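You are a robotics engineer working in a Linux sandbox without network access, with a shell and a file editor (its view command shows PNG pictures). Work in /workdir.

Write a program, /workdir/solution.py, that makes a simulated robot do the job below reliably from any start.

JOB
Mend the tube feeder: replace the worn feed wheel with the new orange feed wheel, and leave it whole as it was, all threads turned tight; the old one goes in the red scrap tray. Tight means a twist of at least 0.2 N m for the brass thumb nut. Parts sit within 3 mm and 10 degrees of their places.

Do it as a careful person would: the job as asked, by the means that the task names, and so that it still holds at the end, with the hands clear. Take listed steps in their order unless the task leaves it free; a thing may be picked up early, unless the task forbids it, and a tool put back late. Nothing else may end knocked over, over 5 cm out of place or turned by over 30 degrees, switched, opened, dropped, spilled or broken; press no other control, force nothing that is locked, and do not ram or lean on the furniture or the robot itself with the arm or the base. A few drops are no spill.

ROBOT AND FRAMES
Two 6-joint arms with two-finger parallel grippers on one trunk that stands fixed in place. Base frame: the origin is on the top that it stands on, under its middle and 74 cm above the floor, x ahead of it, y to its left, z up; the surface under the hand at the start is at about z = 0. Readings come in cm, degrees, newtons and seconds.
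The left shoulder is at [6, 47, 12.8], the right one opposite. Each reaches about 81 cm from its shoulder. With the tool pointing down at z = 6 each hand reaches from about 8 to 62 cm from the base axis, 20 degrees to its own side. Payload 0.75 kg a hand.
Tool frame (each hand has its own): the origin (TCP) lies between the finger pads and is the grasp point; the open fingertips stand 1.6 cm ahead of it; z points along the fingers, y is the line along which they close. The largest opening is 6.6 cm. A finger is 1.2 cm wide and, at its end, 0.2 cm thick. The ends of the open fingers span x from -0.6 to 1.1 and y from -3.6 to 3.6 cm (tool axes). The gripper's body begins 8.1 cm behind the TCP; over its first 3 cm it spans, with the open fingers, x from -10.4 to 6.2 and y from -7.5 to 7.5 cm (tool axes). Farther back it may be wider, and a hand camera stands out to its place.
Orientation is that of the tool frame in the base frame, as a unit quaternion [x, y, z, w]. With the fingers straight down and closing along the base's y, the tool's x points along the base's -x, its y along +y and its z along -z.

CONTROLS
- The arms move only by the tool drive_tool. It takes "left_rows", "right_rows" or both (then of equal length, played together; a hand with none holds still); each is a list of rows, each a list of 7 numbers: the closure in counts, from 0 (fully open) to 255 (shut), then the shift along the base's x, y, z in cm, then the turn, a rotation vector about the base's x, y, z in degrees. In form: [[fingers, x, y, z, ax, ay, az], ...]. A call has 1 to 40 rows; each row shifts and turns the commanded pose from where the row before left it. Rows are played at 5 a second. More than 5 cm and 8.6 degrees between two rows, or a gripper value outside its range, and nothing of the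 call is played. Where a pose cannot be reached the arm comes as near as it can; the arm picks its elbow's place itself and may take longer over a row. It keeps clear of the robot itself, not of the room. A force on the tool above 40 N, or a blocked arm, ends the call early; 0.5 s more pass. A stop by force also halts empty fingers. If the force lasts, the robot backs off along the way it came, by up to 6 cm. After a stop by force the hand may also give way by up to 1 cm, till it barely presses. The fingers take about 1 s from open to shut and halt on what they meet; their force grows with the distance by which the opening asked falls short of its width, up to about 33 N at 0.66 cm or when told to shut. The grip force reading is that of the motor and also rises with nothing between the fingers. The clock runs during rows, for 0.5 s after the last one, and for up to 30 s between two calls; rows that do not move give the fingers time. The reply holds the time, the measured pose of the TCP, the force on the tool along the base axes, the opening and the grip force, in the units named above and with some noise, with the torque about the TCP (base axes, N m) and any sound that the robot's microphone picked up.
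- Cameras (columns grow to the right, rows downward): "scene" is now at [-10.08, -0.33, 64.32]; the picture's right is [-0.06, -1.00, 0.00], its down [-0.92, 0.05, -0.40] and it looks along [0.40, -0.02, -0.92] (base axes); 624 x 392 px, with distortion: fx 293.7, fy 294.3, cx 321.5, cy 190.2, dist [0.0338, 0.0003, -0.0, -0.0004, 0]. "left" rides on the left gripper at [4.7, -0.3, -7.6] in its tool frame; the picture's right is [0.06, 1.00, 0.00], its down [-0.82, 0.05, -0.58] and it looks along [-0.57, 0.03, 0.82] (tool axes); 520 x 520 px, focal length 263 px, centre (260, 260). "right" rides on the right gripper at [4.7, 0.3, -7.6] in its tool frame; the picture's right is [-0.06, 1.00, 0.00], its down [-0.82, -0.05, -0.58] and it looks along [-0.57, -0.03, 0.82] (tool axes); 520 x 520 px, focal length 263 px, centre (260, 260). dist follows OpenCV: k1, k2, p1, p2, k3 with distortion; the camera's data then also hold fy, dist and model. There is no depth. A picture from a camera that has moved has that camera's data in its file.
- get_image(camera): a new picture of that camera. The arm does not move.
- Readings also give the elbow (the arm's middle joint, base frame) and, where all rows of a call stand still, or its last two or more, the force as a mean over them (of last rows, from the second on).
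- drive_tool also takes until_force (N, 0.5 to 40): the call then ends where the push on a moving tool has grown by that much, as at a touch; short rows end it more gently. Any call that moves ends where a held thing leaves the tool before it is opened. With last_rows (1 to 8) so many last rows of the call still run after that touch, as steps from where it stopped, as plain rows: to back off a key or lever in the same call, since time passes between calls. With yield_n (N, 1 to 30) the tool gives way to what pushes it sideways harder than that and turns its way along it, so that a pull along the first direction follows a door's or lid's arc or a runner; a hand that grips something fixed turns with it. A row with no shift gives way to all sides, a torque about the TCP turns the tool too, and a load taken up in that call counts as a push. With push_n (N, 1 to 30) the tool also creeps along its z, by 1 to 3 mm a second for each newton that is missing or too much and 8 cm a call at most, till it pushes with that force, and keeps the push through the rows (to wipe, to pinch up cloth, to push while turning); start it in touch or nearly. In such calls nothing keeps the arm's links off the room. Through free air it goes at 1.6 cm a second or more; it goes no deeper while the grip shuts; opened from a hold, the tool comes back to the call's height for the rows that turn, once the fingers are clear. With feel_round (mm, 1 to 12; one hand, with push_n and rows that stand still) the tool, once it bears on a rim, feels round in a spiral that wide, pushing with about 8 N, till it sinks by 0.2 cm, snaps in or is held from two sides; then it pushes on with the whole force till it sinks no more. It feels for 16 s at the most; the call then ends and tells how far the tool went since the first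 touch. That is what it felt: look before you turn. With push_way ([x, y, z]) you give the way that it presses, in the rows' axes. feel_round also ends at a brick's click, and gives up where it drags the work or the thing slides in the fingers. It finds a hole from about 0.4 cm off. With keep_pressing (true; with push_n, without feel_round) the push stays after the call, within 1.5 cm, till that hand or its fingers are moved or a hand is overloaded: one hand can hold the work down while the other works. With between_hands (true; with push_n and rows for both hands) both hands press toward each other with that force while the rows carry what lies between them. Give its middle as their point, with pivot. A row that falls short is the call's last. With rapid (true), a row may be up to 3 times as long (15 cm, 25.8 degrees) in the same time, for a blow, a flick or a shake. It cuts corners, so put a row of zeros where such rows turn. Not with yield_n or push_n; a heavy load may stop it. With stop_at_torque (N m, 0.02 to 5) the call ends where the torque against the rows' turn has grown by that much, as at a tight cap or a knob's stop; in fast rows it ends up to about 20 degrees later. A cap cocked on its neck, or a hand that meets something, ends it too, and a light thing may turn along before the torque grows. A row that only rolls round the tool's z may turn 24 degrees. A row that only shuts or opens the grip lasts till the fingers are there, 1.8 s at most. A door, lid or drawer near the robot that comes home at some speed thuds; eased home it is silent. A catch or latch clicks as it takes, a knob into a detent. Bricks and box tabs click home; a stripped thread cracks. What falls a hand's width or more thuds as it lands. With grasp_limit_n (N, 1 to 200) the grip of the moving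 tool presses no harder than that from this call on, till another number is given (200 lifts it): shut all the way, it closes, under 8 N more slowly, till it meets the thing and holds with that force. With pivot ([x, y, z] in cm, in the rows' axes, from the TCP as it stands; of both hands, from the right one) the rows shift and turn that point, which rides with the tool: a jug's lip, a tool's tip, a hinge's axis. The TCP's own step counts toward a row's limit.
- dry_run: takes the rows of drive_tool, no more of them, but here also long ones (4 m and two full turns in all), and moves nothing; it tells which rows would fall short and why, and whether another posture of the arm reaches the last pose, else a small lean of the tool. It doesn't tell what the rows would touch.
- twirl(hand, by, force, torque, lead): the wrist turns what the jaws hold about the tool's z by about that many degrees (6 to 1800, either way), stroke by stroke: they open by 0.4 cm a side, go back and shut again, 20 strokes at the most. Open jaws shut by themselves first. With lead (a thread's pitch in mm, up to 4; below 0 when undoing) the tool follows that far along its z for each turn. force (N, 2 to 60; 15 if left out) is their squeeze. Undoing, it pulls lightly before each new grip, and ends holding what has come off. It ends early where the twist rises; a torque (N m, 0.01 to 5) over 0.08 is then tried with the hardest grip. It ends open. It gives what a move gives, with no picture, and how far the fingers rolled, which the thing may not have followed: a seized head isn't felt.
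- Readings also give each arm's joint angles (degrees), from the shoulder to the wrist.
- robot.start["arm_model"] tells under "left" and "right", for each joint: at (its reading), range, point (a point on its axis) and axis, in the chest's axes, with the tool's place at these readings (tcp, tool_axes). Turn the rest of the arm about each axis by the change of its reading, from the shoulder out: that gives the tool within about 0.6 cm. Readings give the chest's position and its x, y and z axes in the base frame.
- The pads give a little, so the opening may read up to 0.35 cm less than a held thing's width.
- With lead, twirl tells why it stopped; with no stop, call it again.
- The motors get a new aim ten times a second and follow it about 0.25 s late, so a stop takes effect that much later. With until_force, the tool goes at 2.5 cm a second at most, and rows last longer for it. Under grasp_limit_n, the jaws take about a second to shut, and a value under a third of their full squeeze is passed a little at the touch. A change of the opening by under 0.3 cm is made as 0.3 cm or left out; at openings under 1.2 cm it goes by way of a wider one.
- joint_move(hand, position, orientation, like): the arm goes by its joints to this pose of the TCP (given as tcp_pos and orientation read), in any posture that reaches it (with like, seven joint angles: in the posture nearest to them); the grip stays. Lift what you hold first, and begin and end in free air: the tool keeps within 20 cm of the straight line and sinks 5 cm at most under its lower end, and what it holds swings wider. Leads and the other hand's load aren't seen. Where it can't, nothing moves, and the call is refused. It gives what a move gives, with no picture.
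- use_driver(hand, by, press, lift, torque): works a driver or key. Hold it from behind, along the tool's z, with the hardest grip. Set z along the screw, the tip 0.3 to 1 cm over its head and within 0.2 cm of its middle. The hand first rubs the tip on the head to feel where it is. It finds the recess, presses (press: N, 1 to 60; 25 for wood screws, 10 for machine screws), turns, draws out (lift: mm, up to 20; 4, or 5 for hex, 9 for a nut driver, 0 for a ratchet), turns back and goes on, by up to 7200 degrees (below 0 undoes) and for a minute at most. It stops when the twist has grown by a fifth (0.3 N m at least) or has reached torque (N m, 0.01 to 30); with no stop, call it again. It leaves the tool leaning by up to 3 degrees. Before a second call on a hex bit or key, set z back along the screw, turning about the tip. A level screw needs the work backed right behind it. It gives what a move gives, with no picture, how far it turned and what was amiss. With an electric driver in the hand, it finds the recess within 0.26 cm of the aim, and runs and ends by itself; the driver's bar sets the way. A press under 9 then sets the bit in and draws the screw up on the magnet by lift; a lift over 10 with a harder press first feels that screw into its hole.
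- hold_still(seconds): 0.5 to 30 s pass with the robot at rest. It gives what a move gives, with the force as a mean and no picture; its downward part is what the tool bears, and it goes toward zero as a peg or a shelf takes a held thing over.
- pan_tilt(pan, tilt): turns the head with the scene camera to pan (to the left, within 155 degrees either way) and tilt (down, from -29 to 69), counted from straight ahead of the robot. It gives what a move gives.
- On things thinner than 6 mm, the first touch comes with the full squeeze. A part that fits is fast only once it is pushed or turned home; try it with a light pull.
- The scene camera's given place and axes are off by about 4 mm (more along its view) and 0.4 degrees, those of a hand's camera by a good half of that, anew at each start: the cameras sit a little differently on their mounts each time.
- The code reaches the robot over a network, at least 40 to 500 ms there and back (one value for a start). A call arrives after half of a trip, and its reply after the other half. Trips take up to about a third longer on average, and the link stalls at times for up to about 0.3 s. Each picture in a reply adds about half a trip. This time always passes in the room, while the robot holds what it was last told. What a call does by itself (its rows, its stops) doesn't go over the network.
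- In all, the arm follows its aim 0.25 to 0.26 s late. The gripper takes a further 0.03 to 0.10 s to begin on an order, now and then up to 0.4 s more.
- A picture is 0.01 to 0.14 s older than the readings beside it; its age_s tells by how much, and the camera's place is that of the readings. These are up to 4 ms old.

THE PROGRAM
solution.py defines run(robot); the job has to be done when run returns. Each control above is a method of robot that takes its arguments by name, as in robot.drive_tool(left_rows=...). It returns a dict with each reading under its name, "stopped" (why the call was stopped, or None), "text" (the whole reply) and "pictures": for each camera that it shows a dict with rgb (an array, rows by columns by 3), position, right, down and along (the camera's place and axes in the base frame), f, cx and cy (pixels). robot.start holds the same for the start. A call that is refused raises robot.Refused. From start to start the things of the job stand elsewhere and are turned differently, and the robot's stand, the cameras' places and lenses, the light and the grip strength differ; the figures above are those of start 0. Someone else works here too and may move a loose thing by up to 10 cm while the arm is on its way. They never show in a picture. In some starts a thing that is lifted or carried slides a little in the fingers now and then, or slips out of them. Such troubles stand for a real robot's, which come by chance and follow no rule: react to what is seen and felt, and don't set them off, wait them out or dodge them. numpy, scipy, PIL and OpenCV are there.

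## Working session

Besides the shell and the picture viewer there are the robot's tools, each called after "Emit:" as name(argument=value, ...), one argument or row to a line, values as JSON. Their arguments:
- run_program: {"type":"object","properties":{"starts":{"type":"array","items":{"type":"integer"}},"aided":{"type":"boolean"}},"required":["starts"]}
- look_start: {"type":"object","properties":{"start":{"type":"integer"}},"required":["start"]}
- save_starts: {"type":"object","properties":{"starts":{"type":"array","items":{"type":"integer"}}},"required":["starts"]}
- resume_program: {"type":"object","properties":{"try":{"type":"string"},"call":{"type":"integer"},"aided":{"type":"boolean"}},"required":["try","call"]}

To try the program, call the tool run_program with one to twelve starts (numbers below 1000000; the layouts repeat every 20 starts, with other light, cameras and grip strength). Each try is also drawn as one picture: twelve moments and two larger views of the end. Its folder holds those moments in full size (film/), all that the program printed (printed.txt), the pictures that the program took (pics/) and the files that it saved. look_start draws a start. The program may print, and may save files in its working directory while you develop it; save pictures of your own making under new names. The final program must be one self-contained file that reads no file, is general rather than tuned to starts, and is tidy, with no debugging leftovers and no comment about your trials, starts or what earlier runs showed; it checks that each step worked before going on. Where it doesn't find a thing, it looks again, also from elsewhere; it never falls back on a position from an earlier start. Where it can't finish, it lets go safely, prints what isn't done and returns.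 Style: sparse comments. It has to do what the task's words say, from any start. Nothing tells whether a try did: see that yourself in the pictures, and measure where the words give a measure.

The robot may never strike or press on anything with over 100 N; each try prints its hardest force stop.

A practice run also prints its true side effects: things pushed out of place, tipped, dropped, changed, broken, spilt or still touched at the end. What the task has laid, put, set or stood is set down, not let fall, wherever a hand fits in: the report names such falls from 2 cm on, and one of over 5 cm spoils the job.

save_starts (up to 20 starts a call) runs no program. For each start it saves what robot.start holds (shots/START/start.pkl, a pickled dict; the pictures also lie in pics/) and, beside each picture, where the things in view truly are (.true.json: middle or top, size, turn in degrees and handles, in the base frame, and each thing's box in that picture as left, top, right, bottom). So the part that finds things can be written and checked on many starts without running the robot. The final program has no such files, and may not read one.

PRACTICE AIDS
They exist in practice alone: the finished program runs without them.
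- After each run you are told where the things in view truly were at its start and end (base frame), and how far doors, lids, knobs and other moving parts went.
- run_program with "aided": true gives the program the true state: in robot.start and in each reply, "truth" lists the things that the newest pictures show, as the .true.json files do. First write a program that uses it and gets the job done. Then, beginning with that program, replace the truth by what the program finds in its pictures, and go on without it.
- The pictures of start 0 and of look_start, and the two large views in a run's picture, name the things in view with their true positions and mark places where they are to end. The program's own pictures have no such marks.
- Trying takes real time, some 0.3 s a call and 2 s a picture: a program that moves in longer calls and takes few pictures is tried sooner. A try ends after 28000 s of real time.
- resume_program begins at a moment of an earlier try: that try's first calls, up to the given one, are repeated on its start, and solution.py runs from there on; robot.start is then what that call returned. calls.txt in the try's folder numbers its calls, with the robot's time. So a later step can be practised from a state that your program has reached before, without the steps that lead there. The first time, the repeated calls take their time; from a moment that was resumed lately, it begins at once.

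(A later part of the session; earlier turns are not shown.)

```bash
cd /workdir && cat src/20_models.py src/30_kin.py src/40_arm.py
```

```text
# ---------------------------------------------------------------- shapes (cm)

BRIGHT, DARK, PLAIN = (0.33, 0.33, 0.33), (-0.33, -0.33, -0.33), (0, 0, 0)
METAL, BLACK = (0.7, 0.15, 0.15), (0, -0.5, -0.5)
ORANGE, BRASS = (0.8, 0, -0.8), (0.5, 0.3, -0.8)

FINGER = np.array([(0.91, 0.02, 1.64), (-0.08, 0.0, 1.55), (-2.6, 0.7, -5.3), (1.95, 2.6, -3.85)])
FINGER_HULLS = ([(0.91, 0, 1.66), (-0.1, 0, 1.58), (-2.8, 0.7, -5.8), (-2.2, 0.6, -6.6), (2.1, 0.8, -4.0), (2.1, 3.0, -4.6), (-2.5, 3, -6)],
                [(2.15, 0.7, -3.7), (2.15, 3.9, -3.7), (2.6, 0.7, -4.6), (2.6, 3.9, -4.6), (-2.8, 0.7, -6.0), (-2.8, 6, -6.0), (-2.8, 0.7, -7), (1.5, 0.7, -7), (1.5, 6, -6.5)])


def finger_edges(width):
    rows = []
    for side in (1, -1):
        near, far, knee, heel = (FINGER + (0, width / 2, 0)) * (1, side, 1)
        rows += [line(near + 0.1 * (far - near), near + 0.9 * (far - near), side * Y, DARK, 0.12),
                 line(far + 0.03 * (knee - far), far + 0.8 * (knee - far), side * Y, DARK, 0.2),
                 line(near + 0.03 * (heel - near), near + 0.7 * (heel - near), -X, DARK, 0.17)]
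    return np.vstack(rows)


def mask_out(pic, T, points, margin):
    hull = cv2.convexHull(np.clip(pic.pixels(apply(T, points)), -4000, 4000).astype(np.int32))
    cv2.fillConvexPoly(pic.free, hull, 0)
    cv2.polylines(pic.free, [hull], True, 0, 2 * margin)


def mask_fingers(pic, mount, width):
    for side in (1, -1):
        for hull in FINGER_HULLS:
            mask_out(pic, inv(mount), (np.array(hull) + (0, width / 2, 0)) * (1, side, 1), 4)


# The feeder's frame: origin on the table under its middle, y along the bridge, the motor toward +x.
POST, SHAFT, DECK = 8.0, 2.3, 5.0
BODY = [((-4.15, -9.66, 4.6), (4.15, 9.66, DECK)), ((-4, -9.5, 0), (4, 9.5, 4.7)), ((4, -6.4, 0.5), (11, -2.6, 4.3)),
        ((2.9, -0.38, 5), (4.1, 0.38, 6.3)), ((-4.1, -0.38, 5), (-2.9, 0.38, 6.3))]


def feeder_edges(eye, state):
    rows = [polygon(rectangle(4.153, 9.665, DECK), METAL), flanks((6, -4.5, 2.37), (9.5, -4.5, 2.37), 2.08, eye, BLACK)]
    corners = np.array(rectangle(4.51, 11.81, 0.0))
    for a, b in zip(corners, np.roll(corners, -1, 0)):
        inward = np.cross(Z, b - a) / norm(b - a)
        rows.append(line(a, b, Z, BLACK) if (eye - a) @ inward < 0 else line(a + 0.77 * Z, b + 0.77 * Z, inward, BLACK))
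    rows += [polygon(hexagon(np.array(p), 0.63), BRIGHT, 0.2) for p in rectangle(3.61, 10.91, 1.19)]
    boxes, rods = list(BODY), [(0, -SHAFT, 2.17, 5.6, 7.6), (0, -SHAFT, 1.0, 7.6, 9.2)]
    rows.append(circle((0, -SHAFT, 7.6), 2.2, ORANGE))
    for s in (1, -1):
        rows += [flanks((3.5 * s - 0.5, 0, 6.54), (3.5 * s + 0.5, 0, 6.54), 0.44, eye, BRASS, 0.2),
                 flanks((0, POST * s, 5.2), (0, POST * s, 9.2), 0.79, eye, PLAIN)]
        rods.append((0, POST * s, 0.78, DECK, 9.3))
        if ("nut", s) in state:
            rows += [circle((0, POST * s, 12.3), 1.352, BRASS), circle((0, POST * s, 12.3), 0.493, DARK, 20)]
            rods += [(0, POST * s, 1.35, 11.0, 12.3), (0, POST * s, 0.8, 10.3, 11.0)]
    if "bridge" in state:
        boxes.append(((-1.37, -9.46, 9.3), (1.37, 9.46, 10.3)))
        rows.append(polygon(rectangle(1.366, 9.462, 10.3), PLAIN))
    if "wheel" in state:
        rods.append((0, SHAFT, 2.17, 5.6, 7.6))
    if "spacer" in state:
        rods.append((0, SHAFT, 1.0, 7.6, 9.2))
    E = np.vstack(rows)
    return E[~hidden(E[:, :3], eye, boxes, rods)]


def drum(eye, radius, foot, top, tint, rim=None, n=48):
    """The outline of a cylinder along z and the rim of the end that faces the eye."""
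    rows = [flanks(foot * Z, top * Z, radius, eye, tint, 0.15)]
    for z, facing in ((top, eye[2] > top), (foot, eye[2] < foot)):
        E = circle(z * Z, rim or radius, tint, n)
        near = ((eye - E[:, :3]) * E[:, 6:9]).sum(1) < 0
        if facing:
            E[near, 9:] = 0
        rows.append(E if facing else E[near])
    return np.vstack(rows)


def nut_edges(eye):
    E = [drum(eye, 1.39, -0.3, 1.0, BRASS, 1.36), drum(eye, 0.75, -1.0, -0.3, BRASS, n=24)]
    if abs(eye[2]) > 1:
        E.append(circle(np.sign(eye[2]) * Z, 0.493, DARK, 24))
    E = np.vstack(E)
    return E[~hidden(E[:, :3], eye, rods=[(0, 0, 1.35, -0.3, 1.0), (0, 0, 0.75, -1.0, -0.2)])]


def spacer_edges(eye):
    E = [drum(eye, 1.0, -0.8, 0.8, DARK, 0.98, 40)]
    if abs(eye[2]) > 0.8:
        E.append(circle(np.sign(eye[2]) * 0.8 * Z, 0.5, PLAIN, 20))
    return np.vstack(E)


def wheel_edges(eye, tint=ORANGE, bore=True):
    face = np.sign(eye[2]) * Z
    E = [drum(eye, 2.2, -1.0, 1.0, tint, 2.18, 64)]
    if abs(eye[2]) > 1:
        E.append(circle(face, 1.2, (0, 0.3, 0.7), 40))
        if bore:
            E.append(polygon(hexagon(face, 0.77, 30), DARK, 0.12))
    return np.vstack(E)


def worn_edges(eye):
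    return wheel_edges(eye, BLACK, False)


def bridge_edges(eye):
    corners = np.array(rectangle(1.38, 9.48, 0.5))
    rows = [polygon(corners, PLAIN, 0.25)] + [circle((0, y, 0.5), 0.55, PLAIN, 24) for y in (-POST, -SHAFT, SHAFT, POST)]
    return np.vstack(rows)


# ---------------------------------------------------------------- arm geometry

def gap_between(A, B):
    """The shift (cm) and turn (degrees) in base axes that take pose A to pose B."""
    return np.r_[B[:3, 3] - A[:3, 3], turn_of(B[:3, :3] @ A[:3, :3].T)]


def moved(T, gap):
    return pose(T[:3, 3] + gap[:3], turn(gap[3:]) @ T[:3, :3])


class Chain:
    def __init__(self, start, side):
        model = start["arm_model"][side]
        self.used = [i for i, (low, high) in enumerate(model["range"]) if high > low]
        self.at, self.limits, self.points, axes = (
            np.array(model[key], float)[self.used] for key in ("at", "range", "point", "axis"))
        self.axes = axes / norm(axes, axis=1, keepdims=True)
        self.chest = pose(start["chest position"])
        u, _, v = np.linalg.svd(np.array(model["tool_axes"]).T)
        self.tool = pose(model["tcp"], u @ v)
        self.shoulder = apply(self.chest, self.points[1])

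    def forward(self, q):
        """The tool's pose and its change for a degree of each joint."""
        T, axes, points = self.chest, [], []
        for axis, point, R in zip(self.axes, self.points, turn(self.axes * (q - self.at)[:, None])):
            axes.append(T[:3, :3] @ axis)
            points.append(apply(T, point))
            T = T @ pose(point - R @ point, R)
        T = T @ self.tool
        return T, np.vstack([np.radians(np.cross(axes, T[:3, 3] - np.array(points))).T, np.array(axes).T])

    def solve(self, goal, q):
        """The joint angles near q for a pose, and whether they reach it."""
        q = np.array(q, float)
        for _ in range(40):
            T, J = self.forward(q)
            gap = gap_between(T, goal)
            if norm(gap) < 1e-3:
                return q, True
            step = np.linalg.solve(J.T @ J + 1e-5 * np.eye(6), J.T @ gap)
            q += step * min(1, 20 / np.abs(step).max())
        return q, False


# ---------------------------------------------------------------- one arm

class Trouble(Exception):
    pass


def upright(p, yaw):
    return pose(p, turn(yaw * Z) @ DOWN)


def yaw_of(T):
    return np.degrees(np.arctan2(-T[0, 1], T[1, 1]))


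class Arm:
    """Moves by true poses: joint offsets are learnt from pictures, and friction is fed forward."""

    PLAY = np.array([0.22, 0.6, 0.35, 0.08, 0.03, 0.2])

    def __init__(self, robot, side):
        self.robot, self.side = robot, side
        self.sign = 1 if side == "left" else -1
        self.chain = Chain(robot.start, side)
        self.grip = 0
        self.slack = np.zeros(6)
        self.error = np.zeros(12)
        self.local = np.square([0.3, 0.3, 0.2, 0.4, 0.4, 0.4])
        self.doubt = np.diag(np.r_[np.square([1.5, 0.6, 0.8, 3, 3, 3]), self.local])
        self.mount = None
        self.take(robot.start)
        self.last_seen = self.read

    def take(self, reply):
        side = self.side
        self.reply = reply
        self.read = pose(reply[side + "_tcp_pos"], Rotation.from_quat(reply[side + "_orientation"]).as_matrix())
        self.q = self.chain.solve(self.read, np.array(reply[side + "_joint angles"])[self.chain.used])[0]
        self.width = reply[side + "_gripper_width"]
        return reply

    def true_at(self, q):
        return moved(self.chain.forward(q + self.error[:6])[0], self.error[6:])

    @property
    def tool(self):
        return self.true_at(self.q)

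    @property
    def yaw(self):
        rough = self.sign * (self.q[5] - self.q[0])
        return rough + wrap(yaw_of(self.tool) - rough)

    def joints_for(self, T, near):
        q, ok = self.chain.solve(moved(T, -self.error[6:]), near + self.error[:6])
        return q - self.error[:6], ok

    def learn(self, seen, noise):
        """Take in a tool pose seen in a picture."""
        step = gap_between(self.last_seen, self.read)
        travel = norm(step[:3]) + norm(step[3:]) / 20
        self.last_seen = self.read
        self.doubt[6:, 6:] += np.diag(self.local) * min(0.002 + travel / 100, 0.3)
        H = np.hstack([self.chain.forward(self.q)[1], np.eye(6)])
        K = self.doubt @ H.T @ np.linalg.inv(H @ self.doubt @ H.T + np.diag(np.square(noise)))
        start = self.error.copy()
        for _ in range(3):
            self.error = start + K @ (gap_between(self.tool, seen) + H @ (self.error - start))
        self.doubt = self.doubt - K @ H @ self.doubt

    def play(self, path, rest=1, **options):
        """Drive through joint angles, one a row."""
        q, slack = self.q, self.slack
        T = self.chain.forward(q + slack)[0]
        start, rows = q + slack, []
        for i, goal in enumerate(path):
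            ahead = path[min(i + 2, len(path) - 1)] - q
            slack = slack + (np.sign(ahead) * self.PLAY - slack) * np.clip(np.abs(ahead) / 0.06, 0, 1)
            N = self.chain.forward(goal + slack)[0]
            gap = gap_between(T, N)
            parts = int(max(norm(gap[:3]) / 4.8, norm(gap[3:]) / 8.4)) + 1
            rows += [[self.grip, *(gap / parts)]] * parts
            q, T = goal, N
        rows += [[self.grip, 0, 0, 0, 0, 0, 0]] * rest
        before, had = self.q, self.slack
        for i in range(0, len(rows), 40):
            reply = self.take(self.robot.drive_tool(**{self.side + "_rows": rows[i:i + 40]}, **options))
            if reply["stopped"]:
                self.slack = np.zeros(6)
                return reply["stopped"]
        self.slack = np.clip(had + (q + slack - start) - (self.q - before), -self.PLAY, self.PLAY)
        return None

    def glide(self, goals, step=2.5, **options):
        """Drive along straight lines through true poses."""
        T, q, path = self.tool, self.q, []
        for goal in goals:
            gap = gap_between(T, goal)
            n = int(max(norm(gap[:3]) / step, norm(gap[3:]) / 7.5)) + 1
            for i in range(n):
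                q, ok = self.joints_for(moved(T, gap * (i + 1) / n), q)
                if not ok:
                    raise Trouble(f"the {self.side} arm can't reach {goal[:3, 3].round(1)}")
                path.append(q)
            T = goal
        return self.play(path, **options)

    def settle(self, goal, near=0.05, height=0.1, tries=6, step=0.8):
        for _ in range(tries):
            gap = gap_between(self.tool, goal)
            if norm(gap[:2]) < near and abs(gap[2]) < height and norm(gap[3:]) < 0.6:
                return True
            self.glide([goal], step)
        return False

    def jaws(self, width, force=200):
        self.grip = int(np.clip(round(np.interp(width, (0, 1.0, 1.9, 3.0, 4.0, 5.0, 6.6), (255, 220, 180, 140, 100, 60, 0))), 0, 255))
        self.play([], rest=6, grasp_limit_n=force)

    def picture(self):
        pic = Picture(self.robot.get_image(camera=self.side)["pictures"][self.side])
        if self.mount is None:
            given = inv(self.read) @ pic.given
            T, share, _ = fit_edges(pic, inv(given), lambda eye: finger_edges(self.width), (8, 5, 3, 2, 1, 0.7),
                                    (0.2, 0.2, 0.25, 0.15, 0.15, 0.15), given[:3, 3])
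            self.mount = inv(T)
        mask_fingers(pic, self.mount, self.width)
        return pic
```

```bash
cd /workdir && cat dev/rec.py dev/t_dis.py dev/dv.py dev/show.py dev/parts1.py; ls dev runs
```

```text
import pickle, json, time
class Rec:
    """Dev wrapper: logs every call."""
    def __init__(self, robot):
        self._r=robot; self.start=robot.start; self.Refused=robot.Refused; self.log=[]; self.f=open('log.txt','w'); self.truth=robot.start.get('truth')
    def say(self,*a):
        with np.printoptions(precision=2,suppress=True,linewidth=200): print(f'[{len(self.log)}]',*a,file=self.f,flush=True)
    def __getattr__(self,name):
        fn=getattr(self._r,name)
        def call(**k):
            o=fn(**k); self.log.append((name,k,{a:b for a,b in o.items() if a!='pictures'},{c:{a:b for a,b in p.items() if a!='rgb'} for c,p in o.get('pictures',{}).items()}))
            if o.get('truth'): self.truth=o['truth']
            if o.get('stopped'): self.say(name,'STOPPED',o['stopped'])
            return o
        return call
    def save(self): pickle.dump(self.log,open('log.pkl','wb'))
def extra(o): return ' | '.join(l for l in o['text'].split('\n') if not l.startswith(('left_','right_','chest','head','time_s')))
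def things(truth): return [(t['name'],t.get('centre'),t.get('yaw'),t.get('tilt')) for t in truth or [] if t['name'] not in ('leaflet','scrap','red scrap tray')]

def run(robot):
    robot=Rec(robot)
    try: main(robot)
    finally: robot.save()
def main(robot):
    say=robot.say
    L,R=Arm(robot,'left'),Arm(robot,'right')
    F=pose(np.array([t for t in robot.start['truth'] if t['name']=='bearing bridge'][0]['centre'])*[1,1,0])
    state={('nut',1),('nut',-1),'bridge','wheel','spacer'}
    def track(a,wide=False):
        pic=a.picture(); T=inv(a.tool@a.mount)@F; m=lambda e:feeder_edges(e,state)
        T,sh,n=max([fit_edges(pic,S,m,about=(0,0,6)) for S in (search_edges(pic,T,m,keep=3) if wide else [T])],key=lambda x:x[2])
        seen=F@inv(T)@inv(a.mount); say('track',a.side,round(sh,2),int(n),gap_between(a.tool,seen),'at',seen[:3,3]-F[:3,3])
        a.learn(seen,(.04,.04,.04,.2,.2,.15)); return pic
    def go(a,p,yaw,fine=True):
        g=upright(F[:3,3]+p,yaw); a.glide([g]); n=len(robot.log); e=gap_between(g,a.tool)
        if fine: a.settle(g)
        say('go',p,e[:3],len(robot.log)-n,gap_between(g,a.tool)[:3])
    for a in (L,R):
        a.glide([upright((22,32*a.sign,24),0)]); a.picture()
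    for a in (L,R):
        s=a.sign
        go(a,(0,8*s,19),0,False); track(a,True); go(a,(0,8*s,15.5),0); track(a); a.jaws(4.2)
        go(a,(0,8*s,12.6),0); track(a)
        state.discard(('nut',s))
        def roll(by,lift=0,**k):
            n=int(abs(by)/23)+1; ax=-a.read[:3,2]
            o=a.take(robot.drive_tool(**{a.side+'_rows':[[a.grip,0,0,lift/n,*(ax*by/n)]]*n+[[a.grip,0,0,0,0,0,0]]},**k)); return o
        roll(-90); z=12.55
        for i in range(24):
            a.settle(upright(F[:3,3]+(0,8*s,z),a.yaw),.1,.1); p0=a.tool[:3,3]-F[:3,3]
            a.jaws(0); p1=a.tool[:3,3]-F[:3,3]; w=a.width; y0=a.yaw
            o=roll(180); p2=a.tool[:3,3]-F[:3,3]
            a.glide([moved(a.tool,np.r_[0,0,1.,0,0,0])],.4); p3=a.tool[:3,3]-F[:3,3]
            say(i,len(robot.log),o['time_s'],p0,p1,p2,p3,w,a.width,round(a.yaw-y0,1),a.reply[a.side+'_force'],extra(o))
            if i%4==3: track(a); say([t for t in things(robot.truth) if 'nut' in t[0]])
            if p3[2]-p2[2]>.5: break
            a.take(robot.drive_tool(**{a.side+'_rows':[[a.grip,0,0,-.5,0,0,0]]*2})); a.slack*=0
            z+=.075; a.jaws(3.9); roll(-180)
        track(a); say([t for t in things(robot.truth) if 'nut' in t[0]])
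        go(a,a.tool[:3,3]-F[:3,3]+2*Z,a.yaw); track(a); go(a,(0,8*s,18),0); track(a)
        go(a,(-5,17*s,18),0,False); go(a,(-5,17*s,3.5),0); a.picture();say(things(robot.truth))
        go(a,(-5,17*s,2.1),0,False); a.jaws(4.5); a.picture();say(things(robot.truth)); go(a,(-5,17*s,8),0,False);a.picture();go(a,(-5,22*s,22),0,False)
    a=L; go(a,(0,0,18),-90); track(a); a.jaws(4.5); go(a,(0,0,13),-90); track(a); go(a,(0,0,10.9),-90); a.jaws(0); state.discard('bridge'); track(a)
    for z in (11.5,12.5,13.5,15,17): go(a,(0,0,z),-90); track(a); say(a.width,[t for t in things(robot.truth) if 'bridge' in t[0]])
    go(a,(-11,6,17),-90); track(a); go(a,(-11,6,3),-90); a.picture(); go(a,(-11,6,1.6),-90,False); a.jaws(4.5); a.picture(); go(a,(-11,6,8),-90,False); a.picture(); go(a,(-11,6,18),-90,False)
    go(a,(0,2.3,16),-90); track(a); go(a,(0,2.3,13),-90); track(a);  go(a,(0,2.3,10),-90); track(a); go(a,(0,2.3,9.5),-90); a.jaws(0); state.discard('spacer'); track(a); say(a.width)
    for z in (11,12.5,16): go(a,(0,2.3,z),-90); track(a); say(a.width,[t for t in things(robot.truth) if 'spacer' in t[0]])
    go(a,(4,17,16),-90,False); go(a,(4,17,3),-90); a.picture(); go(a,(4,17,1.8),-90,False); a.jaws(4.); a.picture(); go(a,(4,17,6),-90,False); a.picture(); go(a,(4,17,17),-90,False)
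    a.jaws(5.6); go(a,(0,2.3,16),-90); track(a); go(a,(0,2.3,11),-90); track(a);  go(a,(0,2.3,7.8),-90); track(a); a.jaws(0); state.discard('wheel'); track(a); say(a.width)
    for z in (9,10.5,12,13.5,16): go(a,(0,2.3,z),-90); track(a); say(a.width,[t for t in things(robot.truth) if 'worn' in t[0]])
    go(a,(10,12,16),-90,False); go(a,(10,12,3),-90); a.picture(); go(a,(10,12,1.9),-90,False); a.jaws(6.6); a.picture(); go(a,(10,12,8),-90,False); a.picture(); go(a,(10,12,18),-90,False)
    for p,yaw in (((0,2.3,15),-90),((0,2.3,15),0),((0,8,15),0),((3,2.3,14),0),((-5,4,14),0),((0,10,14),-90),((0,4,14),-140)): go(a,p,yaw,False); track(a)
    a.glide([pose(F[:3,3]+(-6,4,16),turn(-30*Y)@DOWN)]); track(a); a.glide([pose(F[:3,3]+(-5,4,10),turn(-35*Y)@DOWN)]); track(a); a.glide([upright(F[:3,3]+(-5,6,20),0)])
    pickle.dump((L.mount,R.mount,L.error,R.error),open('arms.pkl','wb'))
import glob, pickle, sys, json
for f in sorted(glob.glob('/workdir/src/[0-7]*.py')): exec(compile(open(f).read(), f, 'exec'))
np.set_printoptions(precision=2, suppress=True, linewidth=170)
def draw(pic, T, E, scale=2, im=None, col=(0,255,0), gamma=.8):
    if im is None:
        im=cv2.resize((255*(pic.rgb/255.)**gamma).astype(np.uint8),None,fx=scale,fy=scale,interpolation=cv2.INTER_CUBIC)
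    E,uv,n=project_edges(pic,T,E)
    if len(E)==0: return im
    off,st=match_edges(pic,E,uv,n,.7)
    for p,o,s in zip(uv,off,st):
        q=np.rint((p+.5)*scale-.5).astype(int)
        c=col if s>.3 and abs(o)<.8 else (255,0,255)
        cv2.rectangle(im,(q[0],q[1]),(q[0]+1,q[1]+1),c,-1)
    return im
def sheet(ims, cols, path='/workdir/view/a.png'):
    ims=list(ims)
    while len(ims)%cols: ims.append(np.zeros_like(ims[0]))
    cv2.imwrite(path, np.vstack([np.hstack(ims[i:i+cols]) for i in range(0,len(ims),cols)])[...,::-1])
def tool_of(o,side): return pose(o[side+'_tcp_pos'],Rotation.from_quat(o[side+'_orientation']).as_matrix())
import sys,glob,cv2,numpy as np
run=sys.argv[1]; sel=sys.argv[2]; cols=int(sys.argv[3]) if len(sys.argv)>3 else 3
crop=eval(sys.argv[4]) if len(sys.argv)>4 else (0,520,0,520,1)
fs=[f for f in sorted(glob.glob(f'/workdir/runs/{run}/pics/*.png'),key=lambda f:int(f.split('/')[-1].split('_')[0])) if not f.split('/')[-1].startswith('000')]
print(len(fs)); idx=eval(sel); ims=[]
for i in idx:
    im=cv2.imread(fs[i])
    if 'scene' in fs[i]: im=cv2.resize(im[:,116:508],(520,520))
    else: im=im[::-1,::-1]
    im=im[crop[0]:crop[1],crop[2]:crop[3]]; im=cv2.resize((255*(im/255.)**.8).astype(np.uint8),None,fx=crop[4],fy=crop[4],interpolation=cv2.INTER_CUBIC if crop[4]>1 else cv2.INTER_AREA)
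    cv2.putText(im,f'{i}:'+fs[i].split('/')[-1][:-4],(4,16),0,.5,(0,255,255)); ims.append(im)
while len(ims)%cols: ims.append(0*ims[0])
cv2.imwrite('/workdir/view/a.png',np.vstack([np.hstack(ims[i:i+cols]) for i in range(0,len(ims),cols)]))
from dv import *
from PIL import Image
run='/workdir/runs/007_start9'
log=pickle.load(open(run+'/log.pkl','rb')); mounts=dict(zip(('left','right'),pickle.load(open(run+'/arms.pkl','rb'))[:2]))
fs=[f for f in sorted(glob.glob(run+'/pics/*.png')) if '/000' not in f]; P=[]; last=None
for name,k,o,pics in log:
    if name=='get_image':
        side=k['camera']; pic=Picture(dict(pics[side],rgb=np.array(Image.open(fs[len(P)])))); w=last[side+'_gripper_width']; mask_fingers(pic,mounts[side],w); P.append((pic,side,w,o['truth']))
    else: last=o
ims=[]
for idx,model,z,yaw in (((8,9,10,11),nut_edges,1.4,0),((20,21,22,23),nut_edges,1.4,0),((28,29,30,31,32,33,34,35),bridge_edges,1.15,90),((41,42,43,44,45),spacer_edges,1.1,0),((51,52,53,54,55,56,57),wheel_edges,1.2,90)):
    for i in idx:
        pic,side,w,tr=P[i]; C=mounts[side]
        m=model if model!=wheel_edges else (lambda e:wheel_edges(e,BLACK))
        T0=inv(C)@pose((0,0,z),DOWN@turn(yaw*Z))
        T,sh,n=fit_edges(pic,T0,m,slack=(.4,.4,.4,4,4,10)); H=C@T
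        E,uv,nn=project_edges(pic,T,m(inv(T)[:3,3])); off,st=match_edges(pic,E,uv,nn,.8); r=np.round(norm(E[:,:2],axis=1),2); px=norm(T[:3,3])/263
        key=[(a,b,bool(c)) for a,b,c in zip(r if model!=bridge_edges else np.where(np.abs(E[:,0])>1,1.38,.55),np.where(np.abs(np.abs(E[:,2])-np.abs(E[:,2]).max())<1e-6,E[:,2],0).round(2),E[:,9:].any(1))]
        d={}
        for k,o_,s_ in zip(key,off,st):
            if s_>.2: d.setdefault((float(k[0]) if k[0]>.9 or k[0]<.6 else .7,float(k[1]),int(k[2])),[]).append(-o_*px)
        print(i,round(sh,2),int(n),H[:3,3],turn_of(H[:3,:3]@(C@T0)[:3,:3].T),{k:round(float(np.median(v)),2) for k,v in d.items() if len(v)>4})
        if i in (10,22,31,34,43,44,45,54): ims.append(draw(pic,T,m(inv(T)[:3,3]),2)[::-1,::-1][380:820,300:740])
sheet(ims,4)
dev:
ba0.py
ba1.pkl
ba1.py
ba2.pkl
ba2.py
dv.py
fing.py
fing2.py
fr1.py
kin1.py
parts1.py
rec.py
show.py
t_dis.py
t_fric.py

runs:
002_start9
003_start16
003_start3
003_start9
004_start10
004_start9
005_start10
005_start9
006_start9
007_start9
```

View /workdir/start0/pics/000_scene.png

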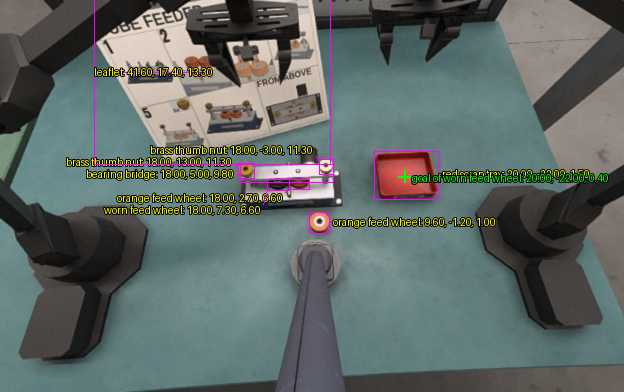

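```bash
cd /workdir && ls runs/007_start9 runs/007_start9/film | head -50; cat shots/0/pics/000_scene.true.json; ls shots/0/pics; sed -n 1,60p runs/007_start9/log.txt | cut -c1-250
```

```text
runs/007_start9:
arms.pkl
calls.txt
film
film.png
log.pkl
log.txt
pics
printed.txt
solution.py

runs/007_start9/film:
00_0s.png
01_36s.png
02_70s.png
03_105s.png
04_149s.png
05_208s.png
06_292s.png
07_399s.png
08_549s.png
09_642s.png
10_753s.png
11_878s.png
{"time_s": 0.0, "things": [{"name": "orange feed wheel", "centre": [9.6, -1.2, 1.0], "size": [4.4, 4.4, 2.0], "yaw": -19.0, "tilt": 0, "foot_top_z": [0.0, 2.0], "box": [309, 212, 329, 233]}, {"name": "orange feed wheel", "centre": [18.0, 2.7, 6.6], "size": [4.4, 4.4, 2.0], "yaw": -90.0, "tilt": 0, "foot_top_z": [5.6, 7.6], "box": [289, 179, 309, 189]}, {"name": "bearing bridge", "centre": [18.0, 5.0, 9.8], "size": [19.0, 2.8, 1.0], "yaw": -90.0, "tilt": 0, "foot_top_z": [9.3, 10.3], "box": [240, 164, 333, 182]}, {"name": "brass thumb nut", "centre": [18.0, 13.0, 11.3], "size": [2.8, 2.8, 2.0], "yaw": -90.0, "tilt": 0, "foot_top_z": [10.3, 12.3], "box": [238, 163, 254, 178]}, {"name": "brass thumb nut", "centre": [18.0, -3.0, 11.3], "size": [2.8, 2.8, 2.0], "yaw": -90.0, "tilt": 0, "foot_top_z": [10.3, 12.3], "box": [319, 159, 333, 174]}, {"name": "worn feed wheel", "centre": [18.0, 7.3, 6.6], "size": [4.4, 4.4, 2.0], "yaw": -90.0, "tilt": 0, "foot_top_z": [5.6, 7.6], "box": [267, 179, 289, 190]}, {"name": "scrap", "top": [20.0, -22.0, 0.4], "size": [12.4, 10.4], "yaw": -90.0}, {"name": "leaflet", "centre": [41.6, 17.4, 13.3], "size": [42.0, 19.3, 26.5], "yaw": -75.0, "tilt": 0, "foot_top_z": [0.0, 26.5], "box": [94, -18, 330, 164]}, {"name": "red scrap tray", "centre": [20.0, -22.0, 1.5], "size": [13.0, 11.0, 3.0], "yaw": -90.0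, "tilt": 0, "foot_top_z": [0.0, 3.0], "box": [374, 151, 438, 199]}]}000_left.json
000_left.png
000_left.true.json
000_right.json
000_right.png
000_right.true.json
000_scene.json
000_scene.png
000_scene.true.json
[5] go (0, 8, 19) [-0.06  0.17 -0.46] 0 [-0.06  0.17 -0.46]
[6] track left 0.91 427 [ 0.73  0.17 -0.11  2.99 -2.78 -4.71] at [ 0.67  8.34 18.43]
[8] go (0, 8, 15.5) [-0.02 -0.05 -0.01] 1 [-0.03  0.   -0.01]
[9] track left 0.92 375 [ 0.02 -0.01 -0.01  0.07 -0.03  0.04] at [-0.    7.99 15.49]
[12] go (0, 8, 12.6) [-0.07  0.08  0.13] 1 [-0.    0.    0.02]
[13] track left 0.95 315 [ 0.   -0.    0.01  0.17  0.01  0.01] at [ 0.    8.   12.63]
[19] 0 19 30.6 [-0.06  8.03 12.5 ] [ 0.04  8.03 12.47] [ 0.04  7.99 12.5 ] [ 0.08  8.   12.58] 2.7 2.7 180.0 [2.4, -4.2, -22.1] left joints allow a turn about the tool's z of: [330.0, -10.0]
[27] 1 27 46.8 [-0.01  8.   12.63] [ 0.07  8.02 12.65] [ 0.08  7.93 12.74] [ 0.07  8.   12.84] 2.7 2.7 180.0 [0.5, -1.5, -22.1] left joints allow a turn about the tool's z of: [330.0, -10.0]
[38] 2 38 67.1 [-0.02  8.04 12.65] [ 0.06  7.96 12.65] [ 0.08  7.98 12.71] [ 0.07  8.01 12.79] 2.7 2.7 179.9 [0.5, -0.7, -20.6] left joints allow a turn about the tool's z of: [330.0, -10.0]
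[47] 3 47 84.7 [-0.01  8.   12.77] [ 0.06  8.01 12.74] [ 0.07  7.99 12.79] [ 0.07  8.04 12.92] 2.7 2.7 180.2 [1.8, -3.8, -21.6] left joints allow a turn about the tool's z of: [330.0, -10.0]
[48] track left 0.8 107 [-0.12  0.08  0.02 -0.1  -0.07  0.07] at [-0.04  8.12 12.94]
[48] [('brass thumb nut', [23.0, 13.0, 11.5], -91.0, 0), ('brass thumb nut', [23.0, -3.0, 11.3], -90.0, 0)]
[56] 4 56 101.6 [-0.09  7.96 12.82] [-0.03  7.99 12.84] [-0.03  8.1  12.91] [-0.02  8.13 13.  ] 2.7 2.7 180.0 [-0.7, 0.5, -16.0] left joints allow a turn about the tool's z of: [330.0, -10.0]
[67] 5 67 121.3 [-0.01  7.98 12.86] [-0.01  7.96 12.87] [-0.01  8.13 12.91] [-0.01  8.12 12.94] 2.7 2.7 180.0 [-2.4, 4.5, -23.1] left joints allow a turn about the tool's z of: [330.0, -10.0]
[76] 6 76 138.5 [-0.09  8.04 12.96] [-0.03  8.07 12.99] [ 0.01  7.99 13.09] [ 0.    8.05 13.16] 2.7 2.7 180.1 [0.3, -1.4, -19.2] left joints allow a turn about the tool's z of: [330.0, -10.0]
[85] 7 85 155.7 [-0.02  8.09 13.17] [-0.04  8.18 13.17] [-0.    7.95 13.21] [-0.01  8.   13.38] 2.68 2.7 179.7 [2.2, -6.2, -24.3] left joints allow a turn about the tool's z of: [330.0, -10.0]
[86] track left 0.79 119 [-0.02 -0.03  0.    0.07 -0.14  0.03] at [-0.03  7.97 13.38]
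[86] [('brass thumb nut', [23.0, 13.0, 11.8], -94.0, 0), ('brass thumb nut', [23.0, -3.0, 11.3], -90.0, 0)]
[94] 8 94 172.8 [ 0.04  8.02 13.12] [-0.03  8.   13.12] [-0.03  8.05 13.22] [-0.02  8.09 13.31] 2.68 2.7 179.9 [0.0, 1.0, -17.1] left joints allow a turn about the tool's z of: [330.0, -10.0]
[104] 9 104 191.1 [-0.09  8.   13.24] [-0.03  8.02 13.23] [-0.02  8.04 13.28] [-0.01  8.03 13.34] 2.68 2.68 179.7 [-0.1, -1.1, -22.2] left joints allow a turn about the tool's z of: [330.0, -10.0]
[113] 10 113 208.5 [-0.03  8.08 13.31] [-0.04  8.07 13.3 ] [-0.02  8.06 13.34] [-0.    8.04 13.37] 2.68 2.66 179.5 [0.0, -2.0, -22.2] left joints allow a turn about the tool's z of: [340.0, -10.0]
[124] 11 124 228.8 [-0.    8.07 13.34] [-0.03  7.99 13.45] [-0.03  8.03 13.58] [-0.02  8.02 13.61] 2.68 2.68 180.0 [-0.8, 2.1, -18.5] left joints allow a turn about the tool's z of: [340.0, -10.0]
[125] track left 0.78 120 [ 0.02  0.01  0.02 -0.06 -0.04 -0.13] at [-0.    8.03 13.63]
[125] [('brass thumb nut', [23.0, 13.0, 12.0], -96.0, 0), ('brass thumb nut', [23.0, -3.0, 11.3], -90.0, 0)]
[133] 12 133 245.8 [-0.03  7.96 13.43] [-0.01  8.01 13.44] [-0.26  8.44 13.59] [-0.15  8.25 14.58] 2.68 2.68 180.0 [-1.4, 1.8, -3.5] left joints allow a turn about the tool's z of: [340.0, -10.0]
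[134] track left 0.81 134 [-0.04 -0.01  0.02  0.08 -0.08  0.04] at [-0.19  8.24 14.59]
[134] [('brass thumb nut', [22.9, 13.2, 13.2], 85.0, 2), ('brass thumb nut', [23.0, -3.0, 11.3], -90.0, 0)]
[141] go [-0.17  8.25 16.58] [ 0.1  -0.36 -0.07] 6 [0.03 0.02 0.08]
[142] track left 0.82 158 [-0.02  0.09 -0.03 -0.39 -0.12 -0.06] at [-0.17  8.36 16.63]
[148] go (0, 8, 18) [-0.09  0.04 -0.03] 5 [-0.01  0.01 -0.01]
[149] track left 0.85 377 [ 0.11 -0.11 -0.03  0.11  0.11  0.01] at [ 0.1   7.9  17.96]
[150] go (-5, 17, 18) [0.05 0.   0.46] 0 [0.05 0.   0.46]
[157] go (-5, 17, 3.5) [-0.29  0.35  0.27] 6 [-0.04  0.03 -0.03]
[158] [('orange feed wheel', [22.0, 29.0, 1.0], -60.0, 0), ('orange feed wheel', [23.0, 2.7, 6.6], -90.0, 0), ('bearing bridge', [23.0, 5.0, 9.8], -90.0, 0), ('brass thumb nut', [18.0, 22.1, 2.1], -15.0, 0), ('brass thumb nut', [23.0, -3.0, 11.3], -9
[159] go (-5, 17, 2.1) [ 0.02 -0.05  0.31] 0 [ 0.02 -0.05  0.31]
[161] [('orange feed wheel', [22.0, 29.0, 1.0], -60.0, 0), ('orange feed wheel', [23.0, 2.7, 6.6], -90.0, 0), ('bearing bridge', [23.0, 5.0, 9.8], -90.0, 0), ('brass thumb nut', [18.0, 22.0, 1.0], -15.0, 0), ('brass thumb nut', [23.0, -3.0, 11.3], -9
[162] go (-5, 17, 8) [-0.03  0.1  -0.27] 0 [-0.03  0.1  -0.27]
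[164] go (-5, 22, 22) [ 0.12 -0.23 -0.05] 0 [ 0.12 -0.23 -0.05]
[165] go (0, -8, 19) [ 0.16 -0.28 -0.52] 0 [ 0.16 -0.28 -0.52]
[166] track right 0.92 425 [-0.08 -0.31 -0.01  0.42  2.74  0.59] at [ 0.08 -8.59 18.47]
[170] go (0, -8, 15.5) [-0.05 -0.05  0.07] 3 [-0.04  0.   -0.03]
[171] track right 0.94 358 [ 0.01 -0.02 -0.   -0.01  0.1   0.01] at [-0.03 -8.02 15.47]
[175] go (0, -8, 12.6) [-0.05 -0.12  0.25] 2 [-0.01  0.03  0.02]
[176] track right 0.95 299 [ 0.05  0.01 -0.01 -0.05  0.1  -0.1 ] at [ 0.05 -7.96 12.61]
[184] 0 184 322.6 [ 0.07 -7.98 12.58] [ 0.05 -8.   12.68] [ 0.11 -7.91 12.8 ] [ 0.11 -7.91 12.81] 2.7 2.72 179.7 [-1.5, -3.9, -16.6] right joints allow a turn about the tool's z of: [190.0, -150.0]
[194] 1 194 341.5 [ 0.07 -7.95 12.56] [ 0.07 -7.96 12.57] [ 0.1  -7.99 12.69] [ 0.12 -8.04 12.77] 2.7 2.7 179.9 [-0.8, -3.7, -22.6] right joints allow a turn about the tool's z of: [190.0, -150.0]
[201] 2 201 356.5 [ 0.07 -7.99 12.6 ] [ 0.08 -8.07 12.63] [ 0.1  -7.9  12.73] [ 0.11 -7.88 12.74] 2.7 2.7 179.8 [-1.4, -2.4, -15.0] right joints allow a turn about the tool's z of: [190.0, -150.0]
[212] 3 212 376.5 [ 0.04 -8.04 12.76] [ 0.08 -8.11 12.58] [ 0.06 -7.85 12.68] [ 0.07 -7.88 12.76] 2.7 2.7 180.0 [1.0, 0.8, -21.0] right joints allow a turn about the tool's z of: [190.0, -150.0]
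[213] track right 0.87 316 [-0.07  0.05 -0.02 -0.11  0.13 -0.1 ] at [-0.   -7.83 12.74]
[213] [('brass thumb nut', [18.0, 22.0, 1.0], -15.0, 0), ('brass thumb nut', [23.0, -3.0, 11.5], -98.0, 0)]
[223] 4 223 395.6 [ 0.06 -8.01 12.92] [ 0.04 -8.01 12.92] [ 0.05 -7.86 12.99] [ 0.05 -7.88 13.  ] 2.68 2.68 179.7 [1.9, 1.0, -19.4] right joints allow a turn about the tool's z of: [190.0, -150.0]
[233] 5 233 414.5 [-0.07 -8.05 12.92] [ 0.04 -8.03 12.93] [ 0.03 -7.83 13.02] [ 0.04 -7.82 13.03] 2.68 2.68 179.8 [0.4, 0.2, -20.7] right joints allow a turn about the tool's z of: [190.0, -150.0]
[243] 6 243 433.6 [ 0.04 -7.98 13.02] [ 0.02 -8.   12.98] [ 0.03 -7.93 13.07] [ 0.06 -7.9  13.06] 2.68 2.68 179.6 [-0.2, -1.7, -13.8] right joints allow a turn about the tool's z of: [200.0, -150.0]
[251] 7 251 449.9 [-0.   -7.98 13.02] [ 0.03 -7.99 12.99] [ 0.04 -7.9  13.09] [ 0.05 -7.89 13.11] 2.64 2.68 180.2 [0.2, -0.3, -15.9] right joints allow a turn about the tool's z of: [200.0, -150.0]
[252] track right 0.88 320 [-0.05  0.01  0.   -0.12  0.03 -0.09] at [ 0.   -7.89 13.11]
[252] [('brass thumb nut', [18.0, 22.0, 1.0], -15.0, 0), ('brass thumb nut', [23.0, -3.0, 11.8], -113.0, 0)]
[264] 8 264 472.6 [ 0.   -8.   13.07] [ 0.02 -8.09 13.02] [-0.   -7.76 13.12] [ 0.03 -7.81 13.23] 2.68 2.68 180.1 [0.4, -0.1, -15.8] right joints allow a turn about the tool's z of: [200.0, -150.0]
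[273] 9 273 490.0 [ 0.06 -8.06 13.19] [ 0.01 -8.03 13.23] [ 0.03 -7.82 13.36] [ 0.04 -7.8  13.38] 2.68 2.7 179.3 [-2.0, -2.0, -17.0] right joints allow a turn about the tool's z of: [200.0, -140.0]
[283] 10 283 508.7 [ 0.07 -8.07 13.31] [ 0.02 -8.09 13.32] [ 0.01 -7.74 13.39] [ 0.02 -7.75 13.44] 2.7 2.7 180.3 [-0.8, -2.0, -22.2] right joints allow a turn about the tool's z of: [200.0, -140.0]
[294] 11 294 528.9 [-0.06 -7.92 13.37] [-0.02 -7.95 13.33] [ 0.02 -7.94 13.41] [ 0.02 -7.94 13.42] 2.7 2.7 179.8 [-0.7, -3.7, -22.0] right joints allow a turn about the tool's z of: [200.0, -140.0]
```

```bash
cd /workdir && ls -l --time-style=full-iso runs/003_start*/ runs/004_start*/ runs/005_start*/ | grep -v total | cut -c30-; sed -n 60,200p runs/007_start9/log.txt | cut -c1-200 | tail -95
```

```text
2044 1970-01-01 00:00:00.000000000 +0000 calls.txt
4096 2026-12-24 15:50:35.851775228 +0000 film
4367 1970-01-01 00:00:00.000000000 +0000 film.png
4411 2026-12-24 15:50:24.399775742 +0000 log.pkl
4096 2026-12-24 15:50:21.589327777 +0000 pics
4089 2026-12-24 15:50:24.364044854 +0000 printed.txt
2089 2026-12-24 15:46:50.558446129 +0000 solution.py


2040 1970-01-01 00:00:00.000000000 +0000 calls.txt
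4096 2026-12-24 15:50:25.675775685 +0000 film
0809 1970-01-01 00:00:00.000000000 +0000 film.png
3296 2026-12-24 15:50:13.351776238 +0000 log.pkl
4096 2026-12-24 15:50:10.683001394 +0000 pics
4052 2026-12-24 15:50:13.187776245 +0000 printed.txt
2089 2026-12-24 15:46:49.631712925 +0000 solution.py


2060 1970-01-01 00:00:00.000000000 +0000 calls.txt
4096 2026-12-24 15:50:58.875774194 +0000 film
4577 1970-01-01 00:00:00.000000000 +0000 film.png
3313 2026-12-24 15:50:46.655774742 +0000 log.pkl
4096 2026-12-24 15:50:43.876970364 +0000 pics
4082 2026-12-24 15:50:46.615774744 +0000 printed.txt
2089 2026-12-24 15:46:46.374490218 +0000 solution.py


414 1970-01-01 00:00:00.000000000 +0000 calls.txt
096 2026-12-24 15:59:00.235752576 +0000 film
247 1970-01-01 00:00:00.000000000 +0000 film.png
096 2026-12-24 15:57:41.313173010 +0000 pics
013 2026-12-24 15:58:53.031752900 +0000 printed.txt
207 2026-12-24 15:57:40.812536075 +0000 solution.py


415 1970-01-01 00:00:00.000000000 +0000 calls.txt
096 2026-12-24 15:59:15.931751871 +0000 film
028 1970-01-01 00:00:00.000000000 +0000 film.png
096 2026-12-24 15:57:38.959918761 +0000 pics
013 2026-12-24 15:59:07.453197764 +0000 printed.txt
207 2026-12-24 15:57:38.453488058 +0000 solution.py


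235 1970-01-01 00:00:00.000000000 +0000 calls.txt
096 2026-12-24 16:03:00.611741781 +0000 film
768 1970-01-01 00:00:00.000000000 +0000 film.png
305 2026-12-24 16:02:50.983742214 +0000 log.pkl
096 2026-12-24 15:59:58.539127991 +0000 pics
  0 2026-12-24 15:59:58.512328802 +0000 printed.txt
205 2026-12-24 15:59:58.036749440 +0000 solution.py


246 1970-01-01 00:00:00.000000000 +0000 calls.txt
096 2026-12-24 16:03:30.711740429 +0000 film
205 1970-01-01 00:00:00.000000000 +0000 film.png
538 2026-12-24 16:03:20.900735678 +0000 log.pkl
096 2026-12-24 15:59:57.569072866 +0000 pics
  0 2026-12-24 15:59:57.540620359 +0000 printed.txt
205 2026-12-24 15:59:57.067845545 +0000 solution.py
[331] go (-5, -22, 22) [0.03 0.22 0.21] 0 [0.03 0.22 0.21]
[334] go (0, 0, 18) [ 0.06 -0.09 -0.56] 2 [-0.01 -0.04  0.06]
[335] track left 0.86 260 [-0.1  -0.1  -0.03  0.18  0.05 -0.01] at [-0.11 -0.14 18.03]
[343] go (0, 0, 13) [-0.03  0.11  0.23] 6 [-0.09  0.17  0.09]
[344] track left 0.86 229 [-0.   -0.05  0.01  0.08 -0.12  0.04] at [-0.09  0.12 13.11]
[347] go (0, 0, 10.9) [ 0.01 -0.05  0.13] 2 [-0.   -0.05  0.01]
[349] track left 0.56 82 [ 0.    0.08  0.02 -0.02 -0.1   0.  ] at [ 0.02 -0.02 10.97]
[351] go (0, 0, 11.5) [-0.   -0.06 -0.22] 1 [-0.   -0.02  0.01]
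[352] track left 0.55 82 [ 0.01 -0.03 -0.02 -0.1   0.06 -0.07] at [ 0.01 -0.05 11.49]
[352] 2.74 [('bearing bridge', [23.0, 5.0, 10.3], -90.0, 0)]
[359] go (0, 0, 12.5) [ 0.05 -0.08 -0.07] 6 [ 0.01  0.06 -0.06]
[360] track left 0.56 88 [ 0.03 -0.01  0.01  0.03  0.21 -0.15] at [ 0.04  0.05 12.45]
[360] 2.74 [('bearing bridge', [23.0, 5.1, 11.3], -90.0, 0)]
[366] go (0, 0, 13.5) [-0.01 -0.02 -0.35] 5 [ 0.03 -0.02  0.  ]
[367] track left 0.56 90 [ 0.01 -0.02 -0.02  0.19  0.19  0.08] at [ 0.03 -0.05 13.48]
[367] 2.74 [('bearing bridge', [23.0, 5.0, 12.3], -90.0, 0)]
[374] go (0, 0, 15) [-0.02  0.06 -0.11] 6 [-0.1   0.06 -0.08]
[375] track left 0.56 97 [-0.01 -0.03 -0.01  0.04  0.04  0.03] at [-0.11  0.04 14.91]
[375] 2.74 [('bearing bridge', [22.9, 5.1, 13.7], -90.0, 0)]
[381] go (0, 0, 17) [ 0.04 -0.11 -0.26] 5 [-0.03 -0.03  0.  ]
[382] track left 0.52 103 [ 0.02 -0.01 -0.01 -0.04  0.18 -0.03] at [-0.01 -0.04 16.99]
[382] 2.74 [('bearing bridge', [23.0, 5.0, 15.8], -90.0, 0)]
[387] go (-11, 6, 17) [ 0.02 -0.05  0.37] 4 [-0.02 -0.04 -0.01]
[388] track left 0.9 209 [ 0.08  0.15  0.14 -0.17  0.6  -0.01] at [-10.95   6.11  17.13]
[395] go (-11, 6, 3) [-0.13  0.31  0.24] 6 [-0.1  -0.05  0.05]
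[397] go (-11, 6, 1.6) [-0.11  0.11  0.19] 0 [-0.11  0.11  0.19]
[400] go (-11, 6, 8) [-0.34  0.04 -0.25] 0 [-0.34  0.04 -0.25]
[402] go (-11, 6, 18) [-0.22 -0.1  -0.11] 0 [-0.22 -0.1  -0.11]
[404] go (0, 2.3, 16) [ 0.06 -0.03 -0.21] 1 [ 0.01 -0.02  0.02]
[405] track left 0.93 283 [-0.07 -0.02 -0.06 -0.12 -0.2   0.04] at [-0.06  2.27 15.96]
[410] go (0, 2.3, 13) [ 0.03 -0.22  0.25] 4 [0.01 0.04 0.07]
[411] track left 0.9 229 [ 0.02 -0.04 -0.    0.01  0.   -0.05] at [ 0.02  2.3  13.07]
[417] go (0, 2.3, 10) [-0.02 -0.14  0.03] 5 [-0.02 -0.05 -0.02]
[418] track left 0.89 183 [-0.03  0.03 -0.04  0.02  0.04  0.07] at [-0.04  2.29  9.94]
[422] go (0, 2.3, 9.5) [0.06 0.09 0.05] 3 [ 0.   -0.02  0.  ]
[424] track left 0.88 121 [ 0.01  0.01 -0.01  0.04 -0.12  0.05] at [0.01 2.13 9.56]
[424] 1.88
[431] go (0, 2.3, 11) [-0.   -0.09 -0.1 ] 6 [-0.01 -0.07  0.07]
[432] track left 0.87 123 [-0.01 -0.02  0.    0.07  0.05 -0.02] at [-0.01  2.21 11.08]
[432] 1.88 [('black spacer', [23.0, 7.3, 10.0], -90.0, 1), ('black spacer', [23.0, 2.7, 8.4], -90.0, 0)]
[435] go (0, 2.3, 12.5) [-0.   -0.11 -0.44] 2 [-0.    0.01  0.01]
[436] track left 0.73 121 [ 0.05  0.01  0.   -0.01  0.18  0.05] at [ 0.05  2.32 12.52]
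[436] 1.88 [('black spacer', [23.0, 7.4, 11.4], -90.0, 1), ('black spacer', [23.0, 2.7, 8.4], -90.0, 0)]
[440] go (0, 2.3, 16) [ 0.06  0.1  -0.08] 3 [-0.01  0.03  0.03]
[441] track left 0.89 202 [-0.04  0.03 -0.01 -0.16 -0.1   0.04] at [-0.05  2.36 16.02]
[441] 1.88 [('black spacer', [22.9, 7.5, 14.9], -90.0, 1)]
[442] go (4, 17, 16) [-0.08 -0.17  0.5 ] 0 [-0.08 -0.17  0.5 ]
[449] go (4, 17, 3) [-0.16  0.21  0.15] 6 [ 0.02  0.01 -0.03]
[451] go (4, 17, 1.8) [ 0.01 -0.03  0.12] 0 [ 0.01 -0.03  0.12]
[454] go (4, 17, 6) [-0.19  0.12 -0.14] 0 [-0.19  0.12 -0.14]
[456] go (4, 17, 17) [ 0.08 -0.02 -0.23] 0 [ 0.08 -0.02 -0.23]
[464] go (0, 2.3, 16) [ 0.06 -0.04 -0.23] 6 [ 0.08 -0.04  0.08]
[465] track left 0.92 283 [-0.01 -0.02  0.02  0.04 -0.09  0.02] at [ 0.07  2.25 16.1 ]
[468] go (0, 2.3, 11) [-0.15  0.27  0.03] 2 [-0.02 -0.03 -0.04]
[469] track left 0.89 208 [ 0.02 -0.04  0.01  0.01 -0.06 -0.05] at [-0.01  2.23 10.97]
[475] go (0, 2.3, 7.8) [-0.05 -0.05  0.09] 5 [ 0.02 -0.    0.03]
[476] track left 0.82 172 [ 0.    0.03 -0.01  0.02  0.09 -0.02] at [0.02 2.33 7.82]
[478] track left 0.86 160 [ 0.01  0.   -0.   -0.06  0.18 -0.04] at [-0.01  2.33  7.85]
[478] 4.26
[480] go (0, 2.3, 9) [-0.   -0.   -0.12] 1 [0.01 0.03 0.05]
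[481] track left 0.79 154 [-0.02  0.   -0.   -0.02 -0.2  -0.04] at [-0.01  2.33  9.05]
[481] 4.26 [('worn feed wheel', [23.0, 7.3, 7.8], -90.0, 0)]
[484] go (0, 2.3, 10.5) [0.04 0.01 0.14] 2 [-0.04  0.    0.09]
[485] track left 0.83 168 [-0.01 -0.03  0.   -0.04 -0.21  0.01] at [-0.05  2.27 10.59]
[485] 4.26 [('worn feed wheel', [23.0, 7.2, 9.4], -90.0, 0)]
[492] go (0, 2.3, 12) [ 0.05 -0.1   0.05] 6 [ 0.14 -0.1   0.03]
[493] track left 0.81 175 [-0.03  0.01  0.   -0.05 -0.08  0.08] at [ 0.11  2.22 12.03]
[493] 4.26 [('worn feed wheel', [23.1, 7.2, 10.8], -90.0, 0)]
[499] go (0, 2.3, 13.5) [-0.17  0.02 -0.14] 5 [ 0.05 -0.01 -0.06]
[500] track left 0.76 192 [ 0.    0.01 -0.02 -0.04 -0.07 -0.1 ] at [ 0.05  2.3  13.43]
[500] 4.26 [('worn feed wheel', [23.1, 7.2, 12.2], -90.0, 0)]
[505] go (0, 2.3, 16) [ 0.05 -0.11 -0.12] 4 [-0.02 -0.02 -0.01]
[506] track left 0.68 198 [-0.02  0.02 -0.02 -0.11 -0.08 -0.04] at [-0.04  2.3  15.97]
[506] 4.26 [('worn feed wheel', [23.0, 7.2, 14.8], -90.0, 0)]
[507] go (10, 12, 16) [ 0.07 -0.07  0.22] 0 [ 0.07 -0.07  0.22]
[514] go (10, 12, 3) [-0.16  0.35  0.01] 6 [-0.08  0.04 -0.03]
[516] go (10, 12, 1.9) [-0.03 -0.01  0.27] 0 [-0.03 -0.01  0.27]
[519] go (10, 12, 8) [-0.03 -0.04 -0.29] 0 [-0.03 -0.04 -0.29]
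[521] go (10, 12, 18) [ 0.23 -0.29  0.11] 0 [ 0.23 -0.29  0.11]
[522] go (0, 2.3, 15) [-0.06 -0.14  0.29] 0 [-0.06 -0.14  0.29]
[523] track left 0.92 277 [ 0.03 -0.04  0.03  0.04  0.09  0.11] at [-0.03  2.12 15.32]
[524] go (0, 2.3, 15) [0.13 0.12 0.36] 0 [0.13 0.12 0.36]
[525] track left 0.91 347 [ 0.08  0.   -0.02  0.16  0.02  0.04] at [ 0.21  2.42 15.34]
[526] go (0, 8, 15) [-0.12 -0.41  0.06] 0 [-0.12 -0.41  0.06]
[527] track left 0.95 338 [-0.02  0.02 -0.01  0.23  0.01 -0.05] at [-0.14  7.61 15.05]
[528] go (3, 2.3, 14) [-0.11  0.07 -0.4 ] 0 [-0.11  0.07 -0.4 ]
[529] track left 0.9 273 [ 0.07 -0.02  0.04  0.13  0.11  0.05] at [ 2.96  2.35 13.64]
[530] go (-5, 4, 14) [ 0.16 -0.08  0.19] 0 [ 0.16 -0.08  0.19]
[531] track left 0.92 316 [-0.06  0.06  0.01  0.15  0.5  -0.02] at [-4.9   3.97 14.2 ]
[532] go (0, 10, 14) [-0.02  0.05  0.2 ] 0 [-0.02  0.05  0.2 ]
[533] track left 0.9 317 [-0.1  -0.07 -0.   -0.08 -0.31 -0.07] at [-0.12  9.99 14.19]
[534] go (0, 4, 14) [ 0.22  0.33 -0.39] 0 [ 0.22  0.33 -0.39]
[535] track left 0.95 311 [-0.09  0.   -0.02 -0.1  -0.35 -0.05] at [ 0.14  4.33 13.6 ]
[537] track left 0.88 357 [0.34 0.04 0.08 0.14 0.38 0.41] at [-5.63  3.94 15.86]
[539] track left 0.83 212 [0.01 0.02 0.01 0.08 0.4  0.27] at [-5.01  3.76  9.75]
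```

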